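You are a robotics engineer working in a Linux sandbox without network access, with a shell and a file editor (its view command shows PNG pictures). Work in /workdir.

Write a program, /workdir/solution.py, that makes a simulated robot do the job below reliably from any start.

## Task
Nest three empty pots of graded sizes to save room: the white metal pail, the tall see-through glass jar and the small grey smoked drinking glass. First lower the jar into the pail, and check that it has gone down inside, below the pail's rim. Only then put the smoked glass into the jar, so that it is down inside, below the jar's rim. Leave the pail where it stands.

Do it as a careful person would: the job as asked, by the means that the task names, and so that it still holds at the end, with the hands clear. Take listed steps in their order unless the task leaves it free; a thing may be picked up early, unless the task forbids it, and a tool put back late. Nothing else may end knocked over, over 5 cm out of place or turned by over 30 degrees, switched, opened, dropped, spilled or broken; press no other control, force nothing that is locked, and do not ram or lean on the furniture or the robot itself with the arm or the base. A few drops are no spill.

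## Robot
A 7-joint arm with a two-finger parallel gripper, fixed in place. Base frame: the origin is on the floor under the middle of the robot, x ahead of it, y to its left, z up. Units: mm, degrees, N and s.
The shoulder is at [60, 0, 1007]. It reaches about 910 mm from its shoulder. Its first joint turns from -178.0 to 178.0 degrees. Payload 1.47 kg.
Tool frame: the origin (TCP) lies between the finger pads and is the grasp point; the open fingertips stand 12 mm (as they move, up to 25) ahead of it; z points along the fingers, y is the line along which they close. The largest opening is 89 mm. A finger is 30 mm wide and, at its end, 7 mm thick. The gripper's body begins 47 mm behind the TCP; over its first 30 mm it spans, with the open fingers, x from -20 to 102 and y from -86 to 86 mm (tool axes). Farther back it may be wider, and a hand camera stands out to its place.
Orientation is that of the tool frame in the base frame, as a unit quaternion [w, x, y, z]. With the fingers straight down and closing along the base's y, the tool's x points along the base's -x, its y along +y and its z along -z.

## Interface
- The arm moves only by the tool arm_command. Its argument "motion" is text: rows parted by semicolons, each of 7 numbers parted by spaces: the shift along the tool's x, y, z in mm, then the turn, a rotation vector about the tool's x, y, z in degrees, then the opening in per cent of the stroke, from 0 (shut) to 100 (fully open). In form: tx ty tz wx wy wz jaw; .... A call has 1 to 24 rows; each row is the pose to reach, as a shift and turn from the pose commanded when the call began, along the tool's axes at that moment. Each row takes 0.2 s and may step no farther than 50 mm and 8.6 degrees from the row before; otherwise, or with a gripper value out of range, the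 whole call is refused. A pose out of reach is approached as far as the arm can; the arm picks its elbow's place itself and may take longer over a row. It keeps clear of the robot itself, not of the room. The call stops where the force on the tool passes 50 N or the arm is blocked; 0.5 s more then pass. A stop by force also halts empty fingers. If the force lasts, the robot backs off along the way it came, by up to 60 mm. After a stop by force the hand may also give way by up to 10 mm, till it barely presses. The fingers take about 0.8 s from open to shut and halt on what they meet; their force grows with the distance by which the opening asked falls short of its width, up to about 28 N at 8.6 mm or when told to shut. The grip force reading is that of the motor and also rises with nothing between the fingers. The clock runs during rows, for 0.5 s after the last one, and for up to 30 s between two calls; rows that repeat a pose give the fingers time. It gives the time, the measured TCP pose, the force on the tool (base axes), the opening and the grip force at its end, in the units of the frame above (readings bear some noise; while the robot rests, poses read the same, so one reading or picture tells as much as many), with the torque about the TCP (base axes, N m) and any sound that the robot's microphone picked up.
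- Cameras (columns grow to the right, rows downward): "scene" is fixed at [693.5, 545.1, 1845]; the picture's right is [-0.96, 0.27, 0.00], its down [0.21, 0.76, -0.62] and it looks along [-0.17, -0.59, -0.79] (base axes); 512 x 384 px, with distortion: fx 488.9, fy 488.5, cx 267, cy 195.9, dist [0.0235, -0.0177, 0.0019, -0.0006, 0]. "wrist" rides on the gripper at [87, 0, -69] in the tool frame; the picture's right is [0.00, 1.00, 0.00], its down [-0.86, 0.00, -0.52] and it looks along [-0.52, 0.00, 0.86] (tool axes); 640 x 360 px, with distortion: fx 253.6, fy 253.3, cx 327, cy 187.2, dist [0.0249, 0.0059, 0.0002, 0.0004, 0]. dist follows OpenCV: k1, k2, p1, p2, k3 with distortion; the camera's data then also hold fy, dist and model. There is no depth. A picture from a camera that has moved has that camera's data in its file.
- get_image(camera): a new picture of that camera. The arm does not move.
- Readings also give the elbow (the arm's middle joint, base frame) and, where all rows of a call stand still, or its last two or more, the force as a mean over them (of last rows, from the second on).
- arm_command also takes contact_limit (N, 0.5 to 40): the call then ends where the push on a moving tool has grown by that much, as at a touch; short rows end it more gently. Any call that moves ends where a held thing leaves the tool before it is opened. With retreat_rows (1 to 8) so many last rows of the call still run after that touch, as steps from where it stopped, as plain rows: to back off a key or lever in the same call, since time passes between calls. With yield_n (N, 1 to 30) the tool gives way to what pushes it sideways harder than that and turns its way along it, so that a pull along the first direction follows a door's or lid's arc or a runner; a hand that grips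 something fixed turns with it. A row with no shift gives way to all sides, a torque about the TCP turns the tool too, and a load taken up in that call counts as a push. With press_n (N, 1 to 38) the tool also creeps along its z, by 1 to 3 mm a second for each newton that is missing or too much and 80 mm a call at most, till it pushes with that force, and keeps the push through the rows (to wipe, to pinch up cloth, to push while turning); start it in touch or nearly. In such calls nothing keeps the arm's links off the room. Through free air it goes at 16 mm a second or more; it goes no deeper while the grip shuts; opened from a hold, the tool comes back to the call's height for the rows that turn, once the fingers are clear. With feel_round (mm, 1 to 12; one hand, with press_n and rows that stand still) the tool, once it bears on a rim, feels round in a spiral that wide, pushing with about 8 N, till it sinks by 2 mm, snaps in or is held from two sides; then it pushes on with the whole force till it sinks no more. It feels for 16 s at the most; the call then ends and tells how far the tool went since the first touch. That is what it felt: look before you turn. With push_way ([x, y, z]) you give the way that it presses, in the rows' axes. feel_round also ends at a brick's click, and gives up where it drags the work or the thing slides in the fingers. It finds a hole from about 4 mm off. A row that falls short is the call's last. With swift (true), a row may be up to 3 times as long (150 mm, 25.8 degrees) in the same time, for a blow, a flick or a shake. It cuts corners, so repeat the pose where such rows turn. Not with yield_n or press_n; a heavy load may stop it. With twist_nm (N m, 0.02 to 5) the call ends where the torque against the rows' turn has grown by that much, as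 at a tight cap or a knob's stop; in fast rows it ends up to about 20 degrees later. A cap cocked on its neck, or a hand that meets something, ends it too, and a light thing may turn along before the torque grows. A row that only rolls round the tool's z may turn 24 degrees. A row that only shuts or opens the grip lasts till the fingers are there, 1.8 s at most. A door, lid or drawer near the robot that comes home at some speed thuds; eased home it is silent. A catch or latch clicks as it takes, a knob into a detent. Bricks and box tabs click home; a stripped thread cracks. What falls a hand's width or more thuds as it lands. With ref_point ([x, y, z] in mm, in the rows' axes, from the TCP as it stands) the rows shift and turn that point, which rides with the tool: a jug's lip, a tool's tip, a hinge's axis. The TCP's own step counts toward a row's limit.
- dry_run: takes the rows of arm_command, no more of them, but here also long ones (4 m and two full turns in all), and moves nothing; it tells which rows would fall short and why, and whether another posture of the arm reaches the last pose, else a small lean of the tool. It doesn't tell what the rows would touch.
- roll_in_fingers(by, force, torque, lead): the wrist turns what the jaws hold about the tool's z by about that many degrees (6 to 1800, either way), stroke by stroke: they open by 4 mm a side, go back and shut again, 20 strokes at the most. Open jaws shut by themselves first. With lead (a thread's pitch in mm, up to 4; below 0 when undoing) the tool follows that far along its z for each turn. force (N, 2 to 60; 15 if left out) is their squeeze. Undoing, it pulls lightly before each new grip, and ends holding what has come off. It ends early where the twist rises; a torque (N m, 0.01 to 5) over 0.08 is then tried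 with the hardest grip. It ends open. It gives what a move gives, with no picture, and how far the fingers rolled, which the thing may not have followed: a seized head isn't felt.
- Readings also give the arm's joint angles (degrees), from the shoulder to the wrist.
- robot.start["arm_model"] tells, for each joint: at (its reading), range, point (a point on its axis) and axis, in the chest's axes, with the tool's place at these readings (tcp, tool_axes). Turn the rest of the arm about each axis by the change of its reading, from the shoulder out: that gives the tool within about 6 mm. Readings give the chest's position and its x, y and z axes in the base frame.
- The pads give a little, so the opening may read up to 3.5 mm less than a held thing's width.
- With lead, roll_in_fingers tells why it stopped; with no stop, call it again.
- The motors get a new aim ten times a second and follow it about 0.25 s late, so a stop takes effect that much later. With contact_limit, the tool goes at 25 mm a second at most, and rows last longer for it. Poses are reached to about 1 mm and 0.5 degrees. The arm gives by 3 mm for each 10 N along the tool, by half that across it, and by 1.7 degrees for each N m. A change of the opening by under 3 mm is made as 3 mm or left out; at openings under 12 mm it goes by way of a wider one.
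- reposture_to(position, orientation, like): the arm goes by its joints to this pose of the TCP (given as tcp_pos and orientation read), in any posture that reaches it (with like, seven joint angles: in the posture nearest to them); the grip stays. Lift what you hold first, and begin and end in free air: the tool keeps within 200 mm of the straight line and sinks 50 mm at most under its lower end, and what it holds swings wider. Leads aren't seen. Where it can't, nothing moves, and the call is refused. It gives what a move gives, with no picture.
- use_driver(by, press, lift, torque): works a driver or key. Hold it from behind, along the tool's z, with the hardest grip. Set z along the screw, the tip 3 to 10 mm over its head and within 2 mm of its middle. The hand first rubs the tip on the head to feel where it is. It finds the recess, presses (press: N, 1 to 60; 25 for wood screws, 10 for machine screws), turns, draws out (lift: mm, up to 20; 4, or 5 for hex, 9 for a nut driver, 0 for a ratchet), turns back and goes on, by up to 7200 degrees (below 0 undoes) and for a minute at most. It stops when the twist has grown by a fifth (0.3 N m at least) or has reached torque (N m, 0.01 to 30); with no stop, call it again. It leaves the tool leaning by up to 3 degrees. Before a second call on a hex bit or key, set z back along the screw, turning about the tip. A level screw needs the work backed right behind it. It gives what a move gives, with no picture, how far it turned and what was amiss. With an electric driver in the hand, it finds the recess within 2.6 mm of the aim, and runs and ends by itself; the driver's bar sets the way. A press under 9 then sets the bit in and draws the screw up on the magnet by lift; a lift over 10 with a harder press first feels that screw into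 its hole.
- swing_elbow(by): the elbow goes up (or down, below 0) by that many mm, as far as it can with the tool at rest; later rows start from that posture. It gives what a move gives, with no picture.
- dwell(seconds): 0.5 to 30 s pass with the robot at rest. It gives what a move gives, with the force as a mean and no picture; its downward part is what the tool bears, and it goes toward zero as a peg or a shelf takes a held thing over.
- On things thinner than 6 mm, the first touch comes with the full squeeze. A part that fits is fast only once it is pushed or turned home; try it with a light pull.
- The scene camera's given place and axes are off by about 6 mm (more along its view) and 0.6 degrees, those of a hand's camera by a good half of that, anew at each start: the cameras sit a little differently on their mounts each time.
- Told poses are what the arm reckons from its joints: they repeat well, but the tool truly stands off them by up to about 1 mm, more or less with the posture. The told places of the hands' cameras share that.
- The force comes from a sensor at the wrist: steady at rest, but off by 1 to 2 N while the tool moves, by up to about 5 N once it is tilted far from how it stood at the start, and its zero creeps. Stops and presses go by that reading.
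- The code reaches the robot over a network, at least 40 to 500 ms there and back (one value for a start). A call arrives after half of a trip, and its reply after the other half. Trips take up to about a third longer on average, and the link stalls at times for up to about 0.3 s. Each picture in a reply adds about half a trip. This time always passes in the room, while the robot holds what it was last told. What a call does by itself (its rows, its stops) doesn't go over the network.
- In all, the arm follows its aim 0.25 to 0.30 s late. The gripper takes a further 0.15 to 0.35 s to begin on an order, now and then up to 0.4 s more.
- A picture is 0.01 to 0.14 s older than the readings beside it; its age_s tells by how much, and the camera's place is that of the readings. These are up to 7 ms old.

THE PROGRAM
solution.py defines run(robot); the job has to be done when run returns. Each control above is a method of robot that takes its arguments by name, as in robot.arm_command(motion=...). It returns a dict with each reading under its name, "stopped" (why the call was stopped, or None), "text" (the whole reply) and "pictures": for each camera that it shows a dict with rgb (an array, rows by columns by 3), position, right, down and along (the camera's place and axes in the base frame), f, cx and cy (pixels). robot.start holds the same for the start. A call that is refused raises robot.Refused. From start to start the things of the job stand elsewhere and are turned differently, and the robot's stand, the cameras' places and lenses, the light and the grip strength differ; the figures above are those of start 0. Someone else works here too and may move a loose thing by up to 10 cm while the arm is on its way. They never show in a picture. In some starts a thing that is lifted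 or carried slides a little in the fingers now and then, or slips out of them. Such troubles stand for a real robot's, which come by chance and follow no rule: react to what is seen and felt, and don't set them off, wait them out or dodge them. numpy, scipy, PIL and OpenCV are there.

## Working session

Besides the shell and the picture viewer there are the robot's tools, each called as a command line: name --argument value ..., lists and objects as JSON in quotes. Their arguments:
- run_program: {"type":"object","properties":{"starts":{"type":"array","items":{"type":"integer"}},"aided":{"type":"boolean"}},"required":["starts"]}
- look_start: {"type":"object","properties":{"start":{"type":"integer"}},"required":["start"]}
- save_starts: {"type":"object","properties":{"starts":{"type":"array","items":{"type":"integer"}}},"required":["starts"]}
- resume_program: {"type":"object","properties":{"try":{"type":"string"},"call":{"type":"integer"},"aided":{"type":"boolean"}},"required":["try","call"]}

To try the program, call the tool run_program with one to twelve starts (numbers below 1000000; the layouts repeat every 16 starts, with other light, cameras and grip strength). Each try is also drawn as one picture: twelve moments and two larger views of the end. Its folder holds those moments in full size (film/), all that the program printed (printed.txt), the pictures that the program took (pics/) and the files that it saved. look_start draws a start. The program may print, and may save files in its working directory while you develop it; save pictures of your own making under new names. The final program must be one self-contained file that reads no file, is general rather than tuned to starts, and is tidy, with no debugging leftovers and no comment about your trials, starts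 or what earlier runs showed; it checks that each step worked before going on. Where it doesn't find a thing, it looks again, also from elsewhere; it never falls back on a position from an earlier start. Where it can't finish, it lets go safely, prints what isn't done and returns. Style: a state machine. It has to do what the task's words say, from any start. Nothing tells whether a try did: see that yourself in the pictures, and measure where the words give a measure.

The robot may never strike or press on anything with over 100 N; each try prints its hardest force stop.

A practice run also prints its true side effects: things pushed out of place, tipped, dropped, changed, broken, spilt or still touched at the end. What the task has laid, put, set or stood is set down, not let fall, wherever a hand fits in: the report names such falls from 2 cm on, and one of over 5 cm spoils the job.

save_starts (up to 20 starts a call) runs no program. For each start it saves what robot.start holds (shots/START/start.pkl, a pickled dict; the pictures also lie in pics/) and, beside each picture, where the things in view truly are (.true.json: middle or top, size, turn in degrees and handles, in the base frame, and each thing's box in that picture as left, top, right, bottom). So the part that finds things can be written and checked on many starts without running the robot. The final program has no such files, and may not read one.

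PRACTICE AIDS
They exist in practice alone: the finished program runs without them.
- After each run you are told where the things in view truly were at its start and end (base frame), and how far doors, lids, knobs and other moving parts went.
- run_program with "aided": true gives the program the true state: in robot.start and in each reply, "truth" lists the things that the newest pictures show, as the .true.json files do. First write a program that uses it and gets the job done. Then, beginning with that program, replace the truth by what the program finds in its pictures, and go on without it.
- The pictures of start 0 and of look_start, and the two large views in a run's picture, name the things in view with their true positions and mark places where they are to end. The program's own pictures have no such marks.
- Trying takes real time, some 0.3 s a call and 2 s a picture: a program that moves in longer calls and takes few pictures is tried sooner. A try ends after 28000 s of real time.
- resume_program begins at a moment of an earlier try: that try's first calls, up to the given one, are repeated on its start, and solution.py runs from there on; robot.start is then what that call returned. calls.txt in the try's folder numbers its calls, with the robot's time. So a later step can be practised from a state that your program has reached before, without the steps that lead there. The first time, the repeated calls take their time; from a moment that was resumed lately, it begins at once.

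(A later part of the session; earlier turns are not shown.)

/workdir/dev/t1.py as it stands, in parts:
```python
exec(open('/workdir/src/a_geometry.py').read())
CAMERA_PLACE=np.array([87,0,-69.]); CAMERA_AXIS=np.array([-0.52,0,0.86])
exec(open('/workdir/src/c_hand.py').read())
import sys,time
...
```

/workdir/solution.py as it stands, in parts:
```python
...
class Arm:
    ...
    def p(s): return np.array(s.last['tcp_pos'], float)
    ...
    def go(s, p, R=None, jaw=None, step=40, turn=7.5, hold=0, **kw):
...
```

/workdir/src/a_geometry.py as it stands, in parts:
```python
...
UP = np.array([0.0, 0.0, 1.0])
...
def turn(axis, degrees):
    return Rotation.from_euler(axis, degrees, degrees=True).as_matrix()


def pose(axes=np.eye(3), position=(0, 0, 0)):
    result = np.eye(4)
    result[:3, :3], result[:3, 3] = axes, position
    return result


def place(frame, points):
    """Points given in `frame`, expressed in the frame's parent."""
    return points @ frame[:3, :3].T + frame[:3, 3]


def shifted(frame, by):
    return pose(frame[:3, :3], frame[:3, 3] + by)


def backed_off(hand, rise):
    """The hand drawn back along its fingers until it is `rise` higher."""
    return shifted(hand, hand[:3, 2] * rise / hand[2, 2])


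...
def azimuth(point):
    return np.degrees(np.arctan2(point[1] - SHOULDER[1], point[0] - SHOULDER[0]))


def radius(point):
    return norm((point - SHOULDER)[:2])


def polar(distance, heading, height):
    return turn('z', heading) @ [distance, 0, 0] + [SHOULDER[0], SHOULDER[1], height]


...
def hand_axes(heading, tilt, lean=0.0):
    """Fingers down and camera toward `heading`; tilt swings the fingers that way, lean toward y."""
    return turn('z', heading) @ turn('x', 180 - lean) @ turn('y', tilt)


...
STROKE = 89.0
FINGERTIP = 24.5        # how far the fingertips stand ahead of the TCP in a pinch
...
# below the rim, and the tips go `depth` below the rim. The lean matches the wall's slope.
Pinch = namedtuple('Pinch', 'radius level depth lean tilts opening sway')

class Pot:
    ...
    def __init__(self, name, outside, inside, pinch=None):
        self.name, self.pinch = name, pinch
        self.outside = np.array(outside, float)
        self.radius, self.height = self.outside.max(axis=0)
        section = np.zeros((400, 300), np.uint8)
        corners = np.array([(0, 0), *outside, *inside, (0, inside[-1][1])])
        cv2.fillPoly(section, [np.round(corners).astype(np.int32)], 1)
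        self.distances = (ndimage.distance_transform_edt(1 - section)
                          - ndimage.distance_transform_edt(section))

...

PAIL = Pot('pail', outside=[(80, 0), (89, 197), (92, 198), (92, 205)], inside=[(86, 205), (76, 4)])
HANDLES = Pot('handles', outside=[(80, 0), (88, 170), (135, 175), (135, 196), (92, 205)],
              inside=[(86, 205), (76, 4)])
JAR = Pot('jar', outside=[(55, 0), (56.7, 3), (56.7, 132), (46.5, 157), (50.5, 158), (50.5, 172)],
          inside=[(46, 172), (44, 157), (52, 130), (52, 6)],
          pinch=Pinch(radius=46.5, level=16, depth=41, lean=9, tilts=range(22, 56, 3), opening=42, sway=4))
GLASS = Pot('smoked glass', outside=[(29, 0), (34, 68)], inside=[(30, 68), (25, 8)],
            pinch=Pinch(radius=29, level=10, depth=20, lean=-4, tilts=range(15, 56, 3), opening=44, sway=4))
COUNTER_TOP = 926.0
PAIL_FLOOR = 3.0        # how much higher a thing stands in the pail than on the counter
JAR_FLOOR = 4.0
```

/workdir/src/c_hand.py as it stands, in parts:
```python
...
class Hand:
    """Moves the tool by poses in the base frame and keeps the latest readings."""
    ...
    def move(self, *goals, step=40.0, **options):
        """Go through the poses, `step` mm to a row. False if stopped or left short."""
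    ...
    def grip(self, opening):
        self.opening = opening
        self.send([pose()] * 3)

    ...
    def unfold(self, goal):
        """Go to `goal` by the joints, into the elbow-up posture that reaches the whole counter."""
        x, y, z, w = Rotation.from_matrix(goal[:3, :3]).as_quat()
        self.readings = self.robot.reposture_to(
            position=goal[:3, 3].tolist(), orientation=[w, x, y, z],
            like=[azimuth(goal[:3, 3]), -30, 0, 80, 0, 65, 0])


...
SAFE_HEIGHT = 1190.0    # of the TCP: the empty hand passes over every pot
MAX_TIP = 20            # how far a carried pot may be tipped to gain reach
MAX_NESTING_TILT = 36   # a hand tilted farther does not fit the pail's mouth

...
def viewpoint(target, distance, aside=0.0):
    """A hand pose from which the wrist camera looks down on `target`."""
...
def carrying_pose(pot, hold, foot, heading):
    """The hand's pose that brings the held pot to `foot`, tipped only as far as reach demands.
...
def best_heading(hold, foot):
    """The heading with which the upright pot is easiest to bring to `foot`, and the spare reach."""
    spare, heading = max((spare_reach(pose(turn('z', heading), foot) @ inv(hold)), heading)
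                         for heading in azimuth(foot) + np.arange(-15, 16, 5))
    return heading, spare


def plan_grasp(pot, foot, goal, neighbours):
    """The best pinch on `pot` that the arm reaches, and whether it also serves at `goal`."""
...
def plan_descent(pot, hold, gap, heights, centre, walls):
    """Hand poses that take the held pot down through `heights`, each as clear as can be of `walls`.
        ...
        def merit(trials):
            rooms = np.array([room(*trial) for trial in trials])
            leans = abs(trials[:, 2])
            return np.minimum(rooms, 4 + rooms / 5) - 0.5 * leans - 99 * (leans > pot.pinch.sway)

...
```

```bash
cd /workdir/src
cat > d_job.py <<'E'


# ----------------------------------------------------------------------------- state machine

State = Enum('State', 'SURVEY INSPECT SEARCH APPROACH GRASP LIFT CARRY INSERT PUT_BACK RELEASE '
                      'WITHDRAW GIVE_UP END')
# How often a state may be entered for one pot before the job is given up.
PATIENCE = {State.SURVEY: 5, State.INSPECT: 6, State.SEARCH: 16, State.GRASP: 12, State.INSERT: 5}
# Survey viewpoints as (distance from the shoulder, heading); later rounds look from elsewhere.
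SURVEY_ROUNDS = (((400, 0), (400, 35), (400, -35)), ((480, -60), (480, -18), (480, 18), (480, 60)))
RECEIVER = {JAR: PAIL, GLASS: JAR}
LIFT_HEIGHT = 50.0      # of the trial lift
CARRY_RADIUS = 620.0    # out to here a pot can be carried high without tipping it
EMPTY_GAP = 2.0


class Job:
    def __init__(self, robot):
        self.hand = Hand(robot)
        self.eyes = Eyes(robot, self.hand)
        self.feet = {}          # where each pot was last seen standing
        self.stands = []        # every place where a pot has stood on the counter
        self.nested = set()
        self.pot = JAR          # the pot being worked on
        self.grasp = None
        self.hold = None        # its pose in the tool frame, while it is held
        self.visits = Counter()

    def run(self):
        self.hand.unfold(pose(hand_axes(0, 25), polar(340, 0, 1330)))
        state = State.SURVEY
        while state is not State.END:
            self.visits[self.pot, state] += 1
            if self.visits[self.pot, state] > PATIENCE.get(state, np.inf):
                state = State.GIVE_UP
            state = getattr(self, state.name.lower())()

    # ---- looking

    def survey(self):
        """Find every pot that stands on the counter."""
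        self.hand.opening = STROKE
        missing = [pot for pot in (PAIL, JAR, GLASS) if pot not in self.nested]
        views = [self.eyes.look('scene')]
        for viewpoints in SURVEY_ROUNDS:
            for distance, heading in viewpoints:
                self.hand.move(pose(hand_axes(heading, 50), polar(distance, heading, 1340)))
                views.append(self.eyes.look())
            for pot in list(missing):
                self.feet.pop(pot, None)
                if self.note(pot, self.eyes.find(pot, views, polar(600, 0, COUNTER_TOP), 900)):
                    missing.remove(pot)
            if not missing:
                break
        return State.SURVEY if PAIL in missing else State.INSPECT

    def inspect(self):
        """Look into the pail, check what has gone down inside, and choose the next pot."""
        self.hand.opening = STROKE
        views = []
        for distance, aside in ((270, -10), (210, 10)):
            self.hand.move(viewpoint(self.feet[PAIL] + UP * PAIL.height, distance, aside))
            views.append(self.eyes.look())
        if not self.note(PAIL, self.eyes.find(PAIL, views, self.feet[PAIL], 120)):
            return State.SURVEY
        self.nested.clear()
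        for pot, receiver in RECEIVER.items():
            self.pot = pot
            foot = self.eyes.find_inside(pot, views, receiver, self.feet[receiver])
            if foot is None:
                return State.SEARCH
            if foot[2] + pot.height > self.feet[receiver][2] + receiver.height - 10:
                return State.GIVE_UP
            self.nested.add(pot)
            self.feet[pot] = np.append(foot[:2], self.feet[receiver][2] + receiver.floor)
        print('The jar is down inside the pail and the smoked glass is down inside the jar.')
        return State.END

    def search(self):
        """Look for the pot around the place where it last stood."""
        if self.pot not in self.feet:
            return State.SURVEY
        last = np.append(self.feet[self.pot][:2], COUNTER_TOP)
        self.hand.opening = STROKE
        views = []
        for aside in (12, -12):
            self.hand.move(viewpoint(last + UP * JAR.height, 260, aside))
            views.append(self.eyes.look())
            if self.note(self.pot, self.eyes.find(self.pot, views, last, 150)):
                return State.APPROACH
        return State.SURVEY

    def note(self, pot, foot):
        if foot is not None:
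            self.feet[pot] = foot
            self.stands.append(foot)
        return foot is not None

    # ---- picking up

    def pinch_pose(self):
        return self.pot.pinch_pose(self.feet[self.pot], *self.grasp[:3])

    def still_there(self):
        """Measure the pot's place again from where the hand is."""
        foot = self.eyes.find(self.pot, [self.eyes.look()], self.feet[self.pot], 12)
        if foot is not None:
            self.feet[self.pot] = foot
        return foot is not None

    def neighbours(self):
        return [(HANDLES if pot is PAIL else pot, foot) for pot, foot in self.feet.items()
                if pot is not self.pot and pot not in self.nested]

    def goal(self):
        """Where the pot's foot is to be when the hand lets go."""
        return self.feet[RECEIVER[self.pot]] + UP * self.pot.pinch.release_height

    def approach(self):
        """Bring the open fingers to just above the pot's rim."""
        self.grasp = plan_grasp(self.pot, self.feet[self.pot], self.goal(), self.neighbours())
        if self.grasp is None:
            return State.GIVE_UP
        self.hand.opening = self.pot.pinch.opening
        hand = self.pinch_pose()
        self.hand.move(backed_off(hand, SAFE_HEIGHT - hand[2, 3]))
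        for above_rim in (70, 22):
            arrived = self.hand.move(backed_off(self.pinch_pose(), self.pot.pinch.depth + above_rim))
            if not arrived or not self.still_there():
                return State.WITHDRAW
        return State.GRASP

    def grasp_(self):
        pass
E
python3 - <<'E'
s=open('/workdir/src/d_job.py').read()
s=s[:s.index('    def grasp_(self):')]
s=s.replace('APPROACH GRASP LIFT','APPROACH PINCH LIFT').replace('State.GRASP','State.PINCH')
s+='''    def pinch(self):
        """Lower the fingers over the wall and shut them."""
        hand = self.pinch_pose()
        self.hand.move(backed_off(hand, self.pot.pinch.depth + 14))
        self.hand.move(hand, step=5, contact_limit=4)
        short = self.hand.pose[2, 3] - hand[2, 3]
        foot = self.feet[self.pot]
        if short > 0.25 * self.pot.pinch.depth or not self.still_there():
            return State.WITHDRAW
        self.hand.grip(0)
        if self.hand.gap < EMPTY_GAP:
            return State.WITHDRAW
        self.hold = inv(self.hand.pose) @ pose(turn('z', self.grasp.heading), foot)
        return State.LIFT

    def bring(self, *feet, heading=None, step=25.0, **options):
        """Take the held pot's foot through these places."""
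        aside = self.grasp.heading - azimuth(self.feet[self.pot])
        return self.hand.move(*(carrying_pose(self.pot, self.hold, foot,
                                              azimuth(foot) + aside if heading is None else heading)
                                for foot in feet), step=step, **options)

    def measure_hold(self):
        """Measure how the pot hangs in the fingers. False if it isn't seen there."""
        hold = None
        if self.hand.gap >= EMPTY_GAP:
            hold = self.eyes.find_held(self.pot, self.eyes.look(), self.hold)
        if hold is not None:
            self.hold = hold
        return hold is not None

    def hold_is_firm(self):
        """Whether the fingers still have the wall about as deep and as straight as they took it."""
        depth = self.pot.height - place(inv(self.hold), FINGERTIP * UP)[2]
        taken = inv(self.pinch_pose())[:3, 2]
        swing = np.degrees(np.arccos(min(1.0, self.hold[:3, 2] @ taken)))
        return depth > self.pot.pinch.depth - 8 and swing < 12

    def lift(self):
        """Lift the pot a little and check the hold before going higher."""
        self.bring(self.feet[self.pot] + UP * LIFT_HEIGHT, step=10)
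        if not (self.measure_hold() and self.hold_is_firm()):
            return State.PUT_BACK
        if self.grasp.nests:
            return State.CARRY
        nearer = nearer_stand(self.pot, self.feet[self.pot], self.stands, self.neighbours())
        if nearer is None:
            return State.GIVE_UP
        self.bring(nearer + UP * LIFT_HEIGHT, heading=self.grasp.heading)
        self.grasp, self.feet[self.pot] = self.grasp, nearer
        return State.PUT_BACK

    # ---- nesting

    def carry(self):
        """Raise the pot higher than the pail and swing it over the mouth."""
        start, mouth = self.feet[self.pot], self.feet[RECEIVER[self.pot]]
        rim = self.feet[PAIL][2] + PAIL.height
        high = polar(min(radius(start), CARRY_RADIUS), azimuth(start), rim + 32)
        if not way_is_free(self.pot, start, high, [(HANDLES, self.feet[PAIL])]):
            high = np.append(start[:2], high[2])
        self.bring(start + UP * (GLASS.height + 25), high)
        if not self.measure_hold():
            return State.PUT_BACK
        before = polar(min(radius(mouth), CARRY_RADIUS), azimuth(mouth), rim + 32)
        over = np.append(mouth[:2], rim + 18)
        self.bring(before, over, heading=best_heading(self.hold, over)[0])
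        return State.INSERT

    def insert(self):
        """Lower the pot into its receiver as far as it goes, feeling for a touch."""
        pot, receiver = self.pot, RECEIVER[self.pot]
        if not self.measure_hold():
            return State.PUT_BACK
        seen = self.eyes.find(receiver, [self.eyes.view], self.feet[receiver], 12)
        if seen is None:
            return State.PUT_BACK
        self.feet[receiver] = seen
        above = self.hand.pose
        floor, rim = seen[2] + receiver.floor, seen[2] + receiver.height
        walls = [(wall, self.feet[wall]) for wall in {PAIL, receiver}]
        way = plan_descent(pot, self.hold, self.hand.gap + 6,
                           np.append(np.arange(rim - 8, floor + 6, -6), floor + 2), seen, walls)
        way = [hand for hand, _ in itertools.takewhile(lambda level: level[1] > -1, way)]
        if way:
            self.hand.move(shifted(way[0], UP * 22), step=15)
            if self.hand.move(*way[:-2], step=6.5, contact_limit=3.5):
                overshoot = [shifted(way[-1], -8 * UP)] if receiver is PAIL else []
                self.hand.move(*way[-2:], *overshoot, step=2.2, contact_limit=3)
        self.measure_hold()
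        if (self.hand.pose @ self.hold)[2, 3] < self.goal()[2] + pot.pinch.release_slack:
            return State.RELEASE
        self.hand.move(*[hand for hand in way[::-3] if hand[2, 3] > self.hand.pose[2, 3]], above,
                       step=15)
        return State.INSERT

    # ---- letting go

    def put_back(self):
        """Set a held pot down on the counter at the place noted for it."""
        if self.hand.gap < EMPTY_GAP:
            return State.WITHDRAW
        foot = self.feet[self.pot]
        now = (self.hand.pose @ self.hold)[:3, 3]
        if now[2] > foot[2] + 2 * LIFT_HEIGHT:
            clear = self.feet[PAIL][2] + PAIL.height + 32
            self.bring(*(polar(min(radius(at), CARRY_RADIUS), azimuth(at), clear)
                         for at in (now, foot)), foot + UP * (GLASS.height + 25))
        if self.bring(foot + UP * 10, heading=self.grasp.heading, step=5, contact_limit=3):
            self.bring(foot - UP * 10, heading=self.grasp.heading, step=2, contact_limit=2.5)
        self.let_go()
        return State.WITHDRAW

    def let_go(self):
        """Open just enough to free the wall, and draw the fingers out of the pot."""
        self.hand.grip(self.hand.gap + 10)
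        self.hold = None
        self.hand.move(backed_off(self.hand.pose, self.pot.pinch.depth + 12), step=6)

    def release(self):
        self.let_go()
        self.rise()
        return State.INSPECT

    def rise(self):
        hand = self.hand.pose
        if hand[2, 3] < SAFE_HEIGHT:
            self.hand.move(backed_off(hand, SAFE_HEIGHT - hand[2, 3]), step=25)

    def withdraw(self):
        """Take the empty hand up and away, to look for the pot afresh."""
        self.hold = None
        self.rise()
        return State.SEARCH

    def give_up(self):
        if self.hold is not None:
            self.put_back()
        self.rise()
        for pot, receiver in RECEIVER.items():
            if pot not in self.nested:
                print(f'Not done: the {pot.name} is not down inside the {receiver.name}.')
        return State.END


def run(robot):
    Job(robot).run()
'''
open('/workdir/src/d_job.py','w').write(s)

s=open('/workdir/src/c_hand.py').read()
s+='''

def way_is_free(pot, start, end, neighbours):
    """Whether the pot, carried from above `start` to above `end`, stays clear of the neighbours."""
    line = np.linspace(start[:2], end[:2], 12)
    return all(norm(line - at[:2], axis=1).min()
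               >= min(pot.radius + other.radius + 25, norm(line[0] - at[:2]))
               for other, at in neighbours)


def nearer_stand(pot, foot, stands, neighbours):
    """A free place nearer the robot, between places known to bear a pot."""
    places = [foot + share * (stand - foot) for stand in stands for share in np.linspace(0.1, 1, 10)]
    places = [p for p in places if radius(p) < radius(foot) - 15
              and way_is_free(pot, foot, p, neighbours)]
    return min(places, key=lambda p: max(radius(p), 720) + 0.2 * norm(p - foot), default=None)
'''
s=s.replace("99 * (leans > pot.pinch.sway)","99 * (leans > MAX_LEAN)").replace("MAX_NESTING_TILT = 36 ","MAX_LEAN = 4            # how far it may lean to make room for a finger\nMAX_NESTING_TILT = 36 ")
open('/workdir/src/c_hand.py','w').write(s)
s=open('/workdir/src/a_geometry.py').read()
s=s.replace("opening sway'","opening release_height release_slack'").replace("opening=42, sway=4)","opening=42,\n                      release_height=3, release_slack=16)").replace("opening=44, sway=4)","opening=44,\n                        release_height=95, release_slack=30)")
s=s.replace("        self.radius, self.height = self.outside.max(axis=0)\n","        self.radius, self.height = self.outside.max(axis=0)\n        self.floor = inside[-1][1]\n")
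s=s.replace("inside=[(86, 205), (76, 4)])\nHANDLES","inside=[(86, 205), (76, 3)])\nHANDLES").replace("(52, 130), (52, 6)]","(52, 130), (52, 4)]")
s=s[:s.index('PAIL_FLOOR')]
open('/workdir/src/a_geometry.py','w').write(s)
E
cat > b_stub.py <<'E'

CAMERA_PLACE=np.array([87,0,-69.]); CAMERA_AXIS=np.array([-0.52,0,0.854])
KEY={'pail':'pail','jar':'jar','smoked glass':'smoked'}
class Eyes:
    def __init__(s, robot, hand): s.robot, s.hand = robot, hand
    def look(s, camera='wrist'):
        s.view = s.robot.get_image(camera=camera); return s.view
    def true(s, pot, views):
        for v in views[::-1]:
            for t in v['truth']:
                if KEY[pot.name] in t['name']: return t
        for t in s.robot.get_image(camera='scene')['truth']:
            if KEY[pot.name] in t['name']: return t
    def find(s, pot, views, near, reach):
        t = s.true(pot, views)
        if t is None: return None
        c = np.array(t['centre']); foot = np.append(c[:2], near[2])
        if norm(foot - near) > reach or abs(c[2] - pot.height / 2 - near[2]) > 15: return None
        return foot
    def find_inside(s, pot, views, receiver, at):
        t = s.true(pot, views)
        if t is None: return None
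        c = np.array(t['centre'])
        return c - UP * pot.height / 2 if norm((c - at)[:2]) < 40 else None
    def find_held(s, pot, view, hold):
        t = s.true(pot, [view])
        c = place(inv(s.hand.pose), np.array(t['centre']))
        d = c - place(hold, UP * pot.height / 2)
        print('   held shift', np.round(hold[:3, :3].T @ d), 'tilt', t.get('tilt'), 'expected', round(np.degrees(np.arccos(min(1, (s.hand.pose @ hold)[2, 2])))), 'gap', s.hand.gap)
        dz = hold[:3, 2] * (hold[:3, 2] @ d); side = d - dz
        if pot is JAR: 
            top = place(hold, UP * 150) + dz; ax = top - c; ax /= norm(ax)
            R = Rotation.from_rotvec(np.cross(hold[:3, 2], ax)).as_matrix() @ hold[:3, :3]
            if norm(side) > 4: return pose(R, c - R[:, 2] * pot.height / 2)
        return shifted(hold, d) if norm(d) < 50 else None
E
cat > z_log.py <<'E'


# ======== development wrapper
import pickle, sys, time as _time
class Logged:
    def __init__(s, robot): s._r = robot; s.start = robot.start; s.Refused = robot.Refused; s.log = []; s.state = ''; s.job = None; s.n = 0
    def __getattr__(s, k):
        def call(**kw):
            r = getattr(s._r, k)(**kw); s.n += 1
            if k == 'get_image':
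                pic = dict(r['pictures'][kw['camera']]); pic['rgb'] = cv2.imencode('.png', pic['rgb'])[1]
                j = s.job
                s.log.append(dict(n=s.n, state=s.state, pot=j.pot.name, cam=kw['camera'], pic=pic, truth=r.get('truth'), pose=j.hand.pose, gap=j.hand.gap,
                                  hold=None if j.hold is None else j.hold.copy(), feet={p.name: f.copy() for p, f in j.feet.items()}))
            elif r.get('stopped') or r.get('sound'):
                print('   call', s.n, 'stop:', (r['stopped'] or '')[:70], r.get('sound', ''), 'p', r['tcp_pos'], 'F', r['ft_force'], 'gap', r['finger_gap'])
            return r
        return call
def run(robot):
    lr = Logged(robot); job = Job(lr); lr.job = job
    def wrap(name):
        f = getattr(job, name)
        def g():
            lr.state = name; t = _time.process_time(); out = f()
            print(name, job.pot.name, '->', out.name, '| call', lr.n, 't', job.hand.readings['time_s'], 'cpu %.1f' % (_time.process_time() - t), 'p', job.hand.readings['tcp_pos'], 'gap', job.hand.gap,
                  {p.name[0]: np.round(f_, 1).tolist()[:2] for p, f_ in job.feet.items()} if name in ('survey', 'inspect', 'search', 'pinch', 'insert') else tuple(round(float(v)) for v in job.grasp) if name == 'approach' and job.grasp else '')
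            return out
        setattr(job, name, g)
    for st in State:
        if st is not State.END: wrap(st.name.lower())
    try: job.run()
    finally: pickle.dump(lr.log, open('log.pkl', 'wb'))
E
cat a_geometry.py b_stub.py c_hand.py d_job.py z_log.py > ../solution.py; cd ..; python3 -c "import solution"
```

```text
(no output)
```

run_program --starts '[3]' --aided true

```text
start 3: the program ran to its end; ended at 111 s after 77 calls; force stops 0; side effects: none; picture: runs/014_start3/film.png
truly, at the start (base frame, mm): tall glass jar middle [813.0, -140.0, 1013.0], turned -111.0 degrees; detergent pail middle [792.0, 178.0, 1028.0], turned 107.0 degrees; smoked glass middle [685.0, -288.0, 961.0], turned -50.0 degrees
truly, at the end (base frame, mm): tall glass jar middle [806.0, 196.0, 1015.0], turned -99.0 degrees; detergent pail middle [792.0, 178.0, 1028.0], turned 107.0 degrees; smoked glass middle [808.0, 215.0, 967.0], turned -11.0 degrees; sealed softener can middle [1085.0, 177.0, 1066.0], turned -93.0 degrees; cream hinged tin lid middle [899.0, 460.0, 988.0], turned to -0.0 degrees (shut 0.0, open 105.0); cream hinged tin middle [900.0, 460.0, 955.0], turned -90.0 degrees
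truly, parts that move: cream hinged tin lid turns from 0 (shut) to 105 (open) degrees: -0 at the start, -0 to -0 on the way, -0 at the end; green soap dispenser pump slides from 0 (shut) to 13 (open) mm: -0 at the start, -0 to -0 on the way, -0 at the end; pink soap dispenser pump slides from 0 (shut) to 13 (open) mm: -0 at the start, -0 to -0 on the way, -0 at the end
: [792.0, 178.0], 'j': [841.0, -72.0], 's': [685.0, -288.0]}
approach jar -> PINCH | call 27 t 32.3 cpu 0.1 p [797.5, -105.8, 1140.5] gap 41.6 (-5, 34, 1, 1)
pinch jar -> LIFT | call 31 t 38.4 cpu 0.0 p [840.9, -118.9, 1076.3] gap 12.3 {'p': [792.0, 178.0], 'j': [841.0, -72.0], 's': [685.0, -288.0]}
   held shift [ 3. -1.  1.] tilt 3 expected 3 gap 12.3
lift jar -> CARRY | call 33 t 40.3 cpu 0.0 p [832.7, -118.3, 1129.3] gap 12.3 
   held shift [0. 0. 0.] tilt 0 expected 0 gap 12.3
carry jar -> INSERT | call 36 t 47.0 cpu 0.0 p [765.2, 127.3, 1306.9] gap 12.3 
   held shift [-0.  0. -0.] tilt 13 expected 13 gap 12.3
   call 41 stop: stopped in row 9: the force on the tool changed by as much as was aske  p [814.3, 151.8, 1083.9] F [-1.2, -0.6, -2.8] gap 12.3
   held shift [ 0. -0.  0.] tilt 4 expected 4 gap 12.3
insert jar -> RELEASE | call 42 t 62.3 cpu 0.3 p [814.3, 151.8, 1083.9] gap 12.3 {'p': [792.0, 178.0], 'j': [841.0, -72.0], 's': [685.0, -288.0]}
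release jar -> INSPECT | call 45 t 68.0 cpu 0.0 p [738.7, 166.0, 1190.8] gap 22.0 
inspect smoked glass -> SEARCH | call 49 t 71.0 cpu 0.0 p [746.8, 159.1, 1234.2] gap 88.9 {'p': [792.0, 178.0], 'j': [806.0, 194.0], 's': [685.0, -288.0]}
search smoked glass -> APPROACH | call 51 t 74.0 cpu 0.0 p [642.5, -278.9, 1250.7] gap 88.9 {'p': [792.0, 178.0], 'j': [806.0, 194.0], 's': [685.0, -288.0]}
approach smoked glass -> PINCH | call 56 t 79.1 cpu 0.2 p [673.3, -246.8, 1037.7] gap 44.0 (-25, 27, -1, 1)
pinch smoked glass -> LIFT | call 60 t 84.3 cpu 0.0 p [692.9, -257.9, 995.9] gap 11.2 {'p': [792.0, 178.0], 'j': [806.0, 194.0], 's': [685.0, -288.0]}
   held shift [-1.  3.  2.] tilt 2 expected 0 gap 11.2
lift smoked glass -> CARRY | call 62 t 86.6 cpu 0.0 p [692.8, -257.7, 1044.2] gap 11.2 
   held shift [ 0.  0. -0.] tilt 2 expected 0 gap 11.2
carry smoked glass -> INSERT | call 65 t 94.3 cpu 0.0 p [773.4, 208.4, 1223.4] gap 11.2 
   held shift [-0. -0.  1.] tilt 14 expected 13 gap 11.2
   held shift [ 0. -0. -0.] tilt 3 expected 4 gap 11.2
insert smoked glass -> RELEASE | call 70 t 102.2 cpu 0.6 p [792.6, 208.2, 1096.1] gap 11.2 {'p': [792.0, 178.0], 'j': [806.0, 194.0], 's': [685.0, -288.0]}
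release smoked glass -> INSPECT | call 73 t 107.2 cpu 0.0 p [748.0, 181.6, 1191.2] gap 21.1 
The jar is down inside the pail and the smoked glass is down inside the jar.
inspect smoked glass -> END | call 77 t 110.5 cpu 0.0 p [747.6, 158.3, 1233.2] gap 88.4 {'p': [792.0, 178.0], 'j': [806.0, 196.0], 's': [808.0, 215.0]}
```

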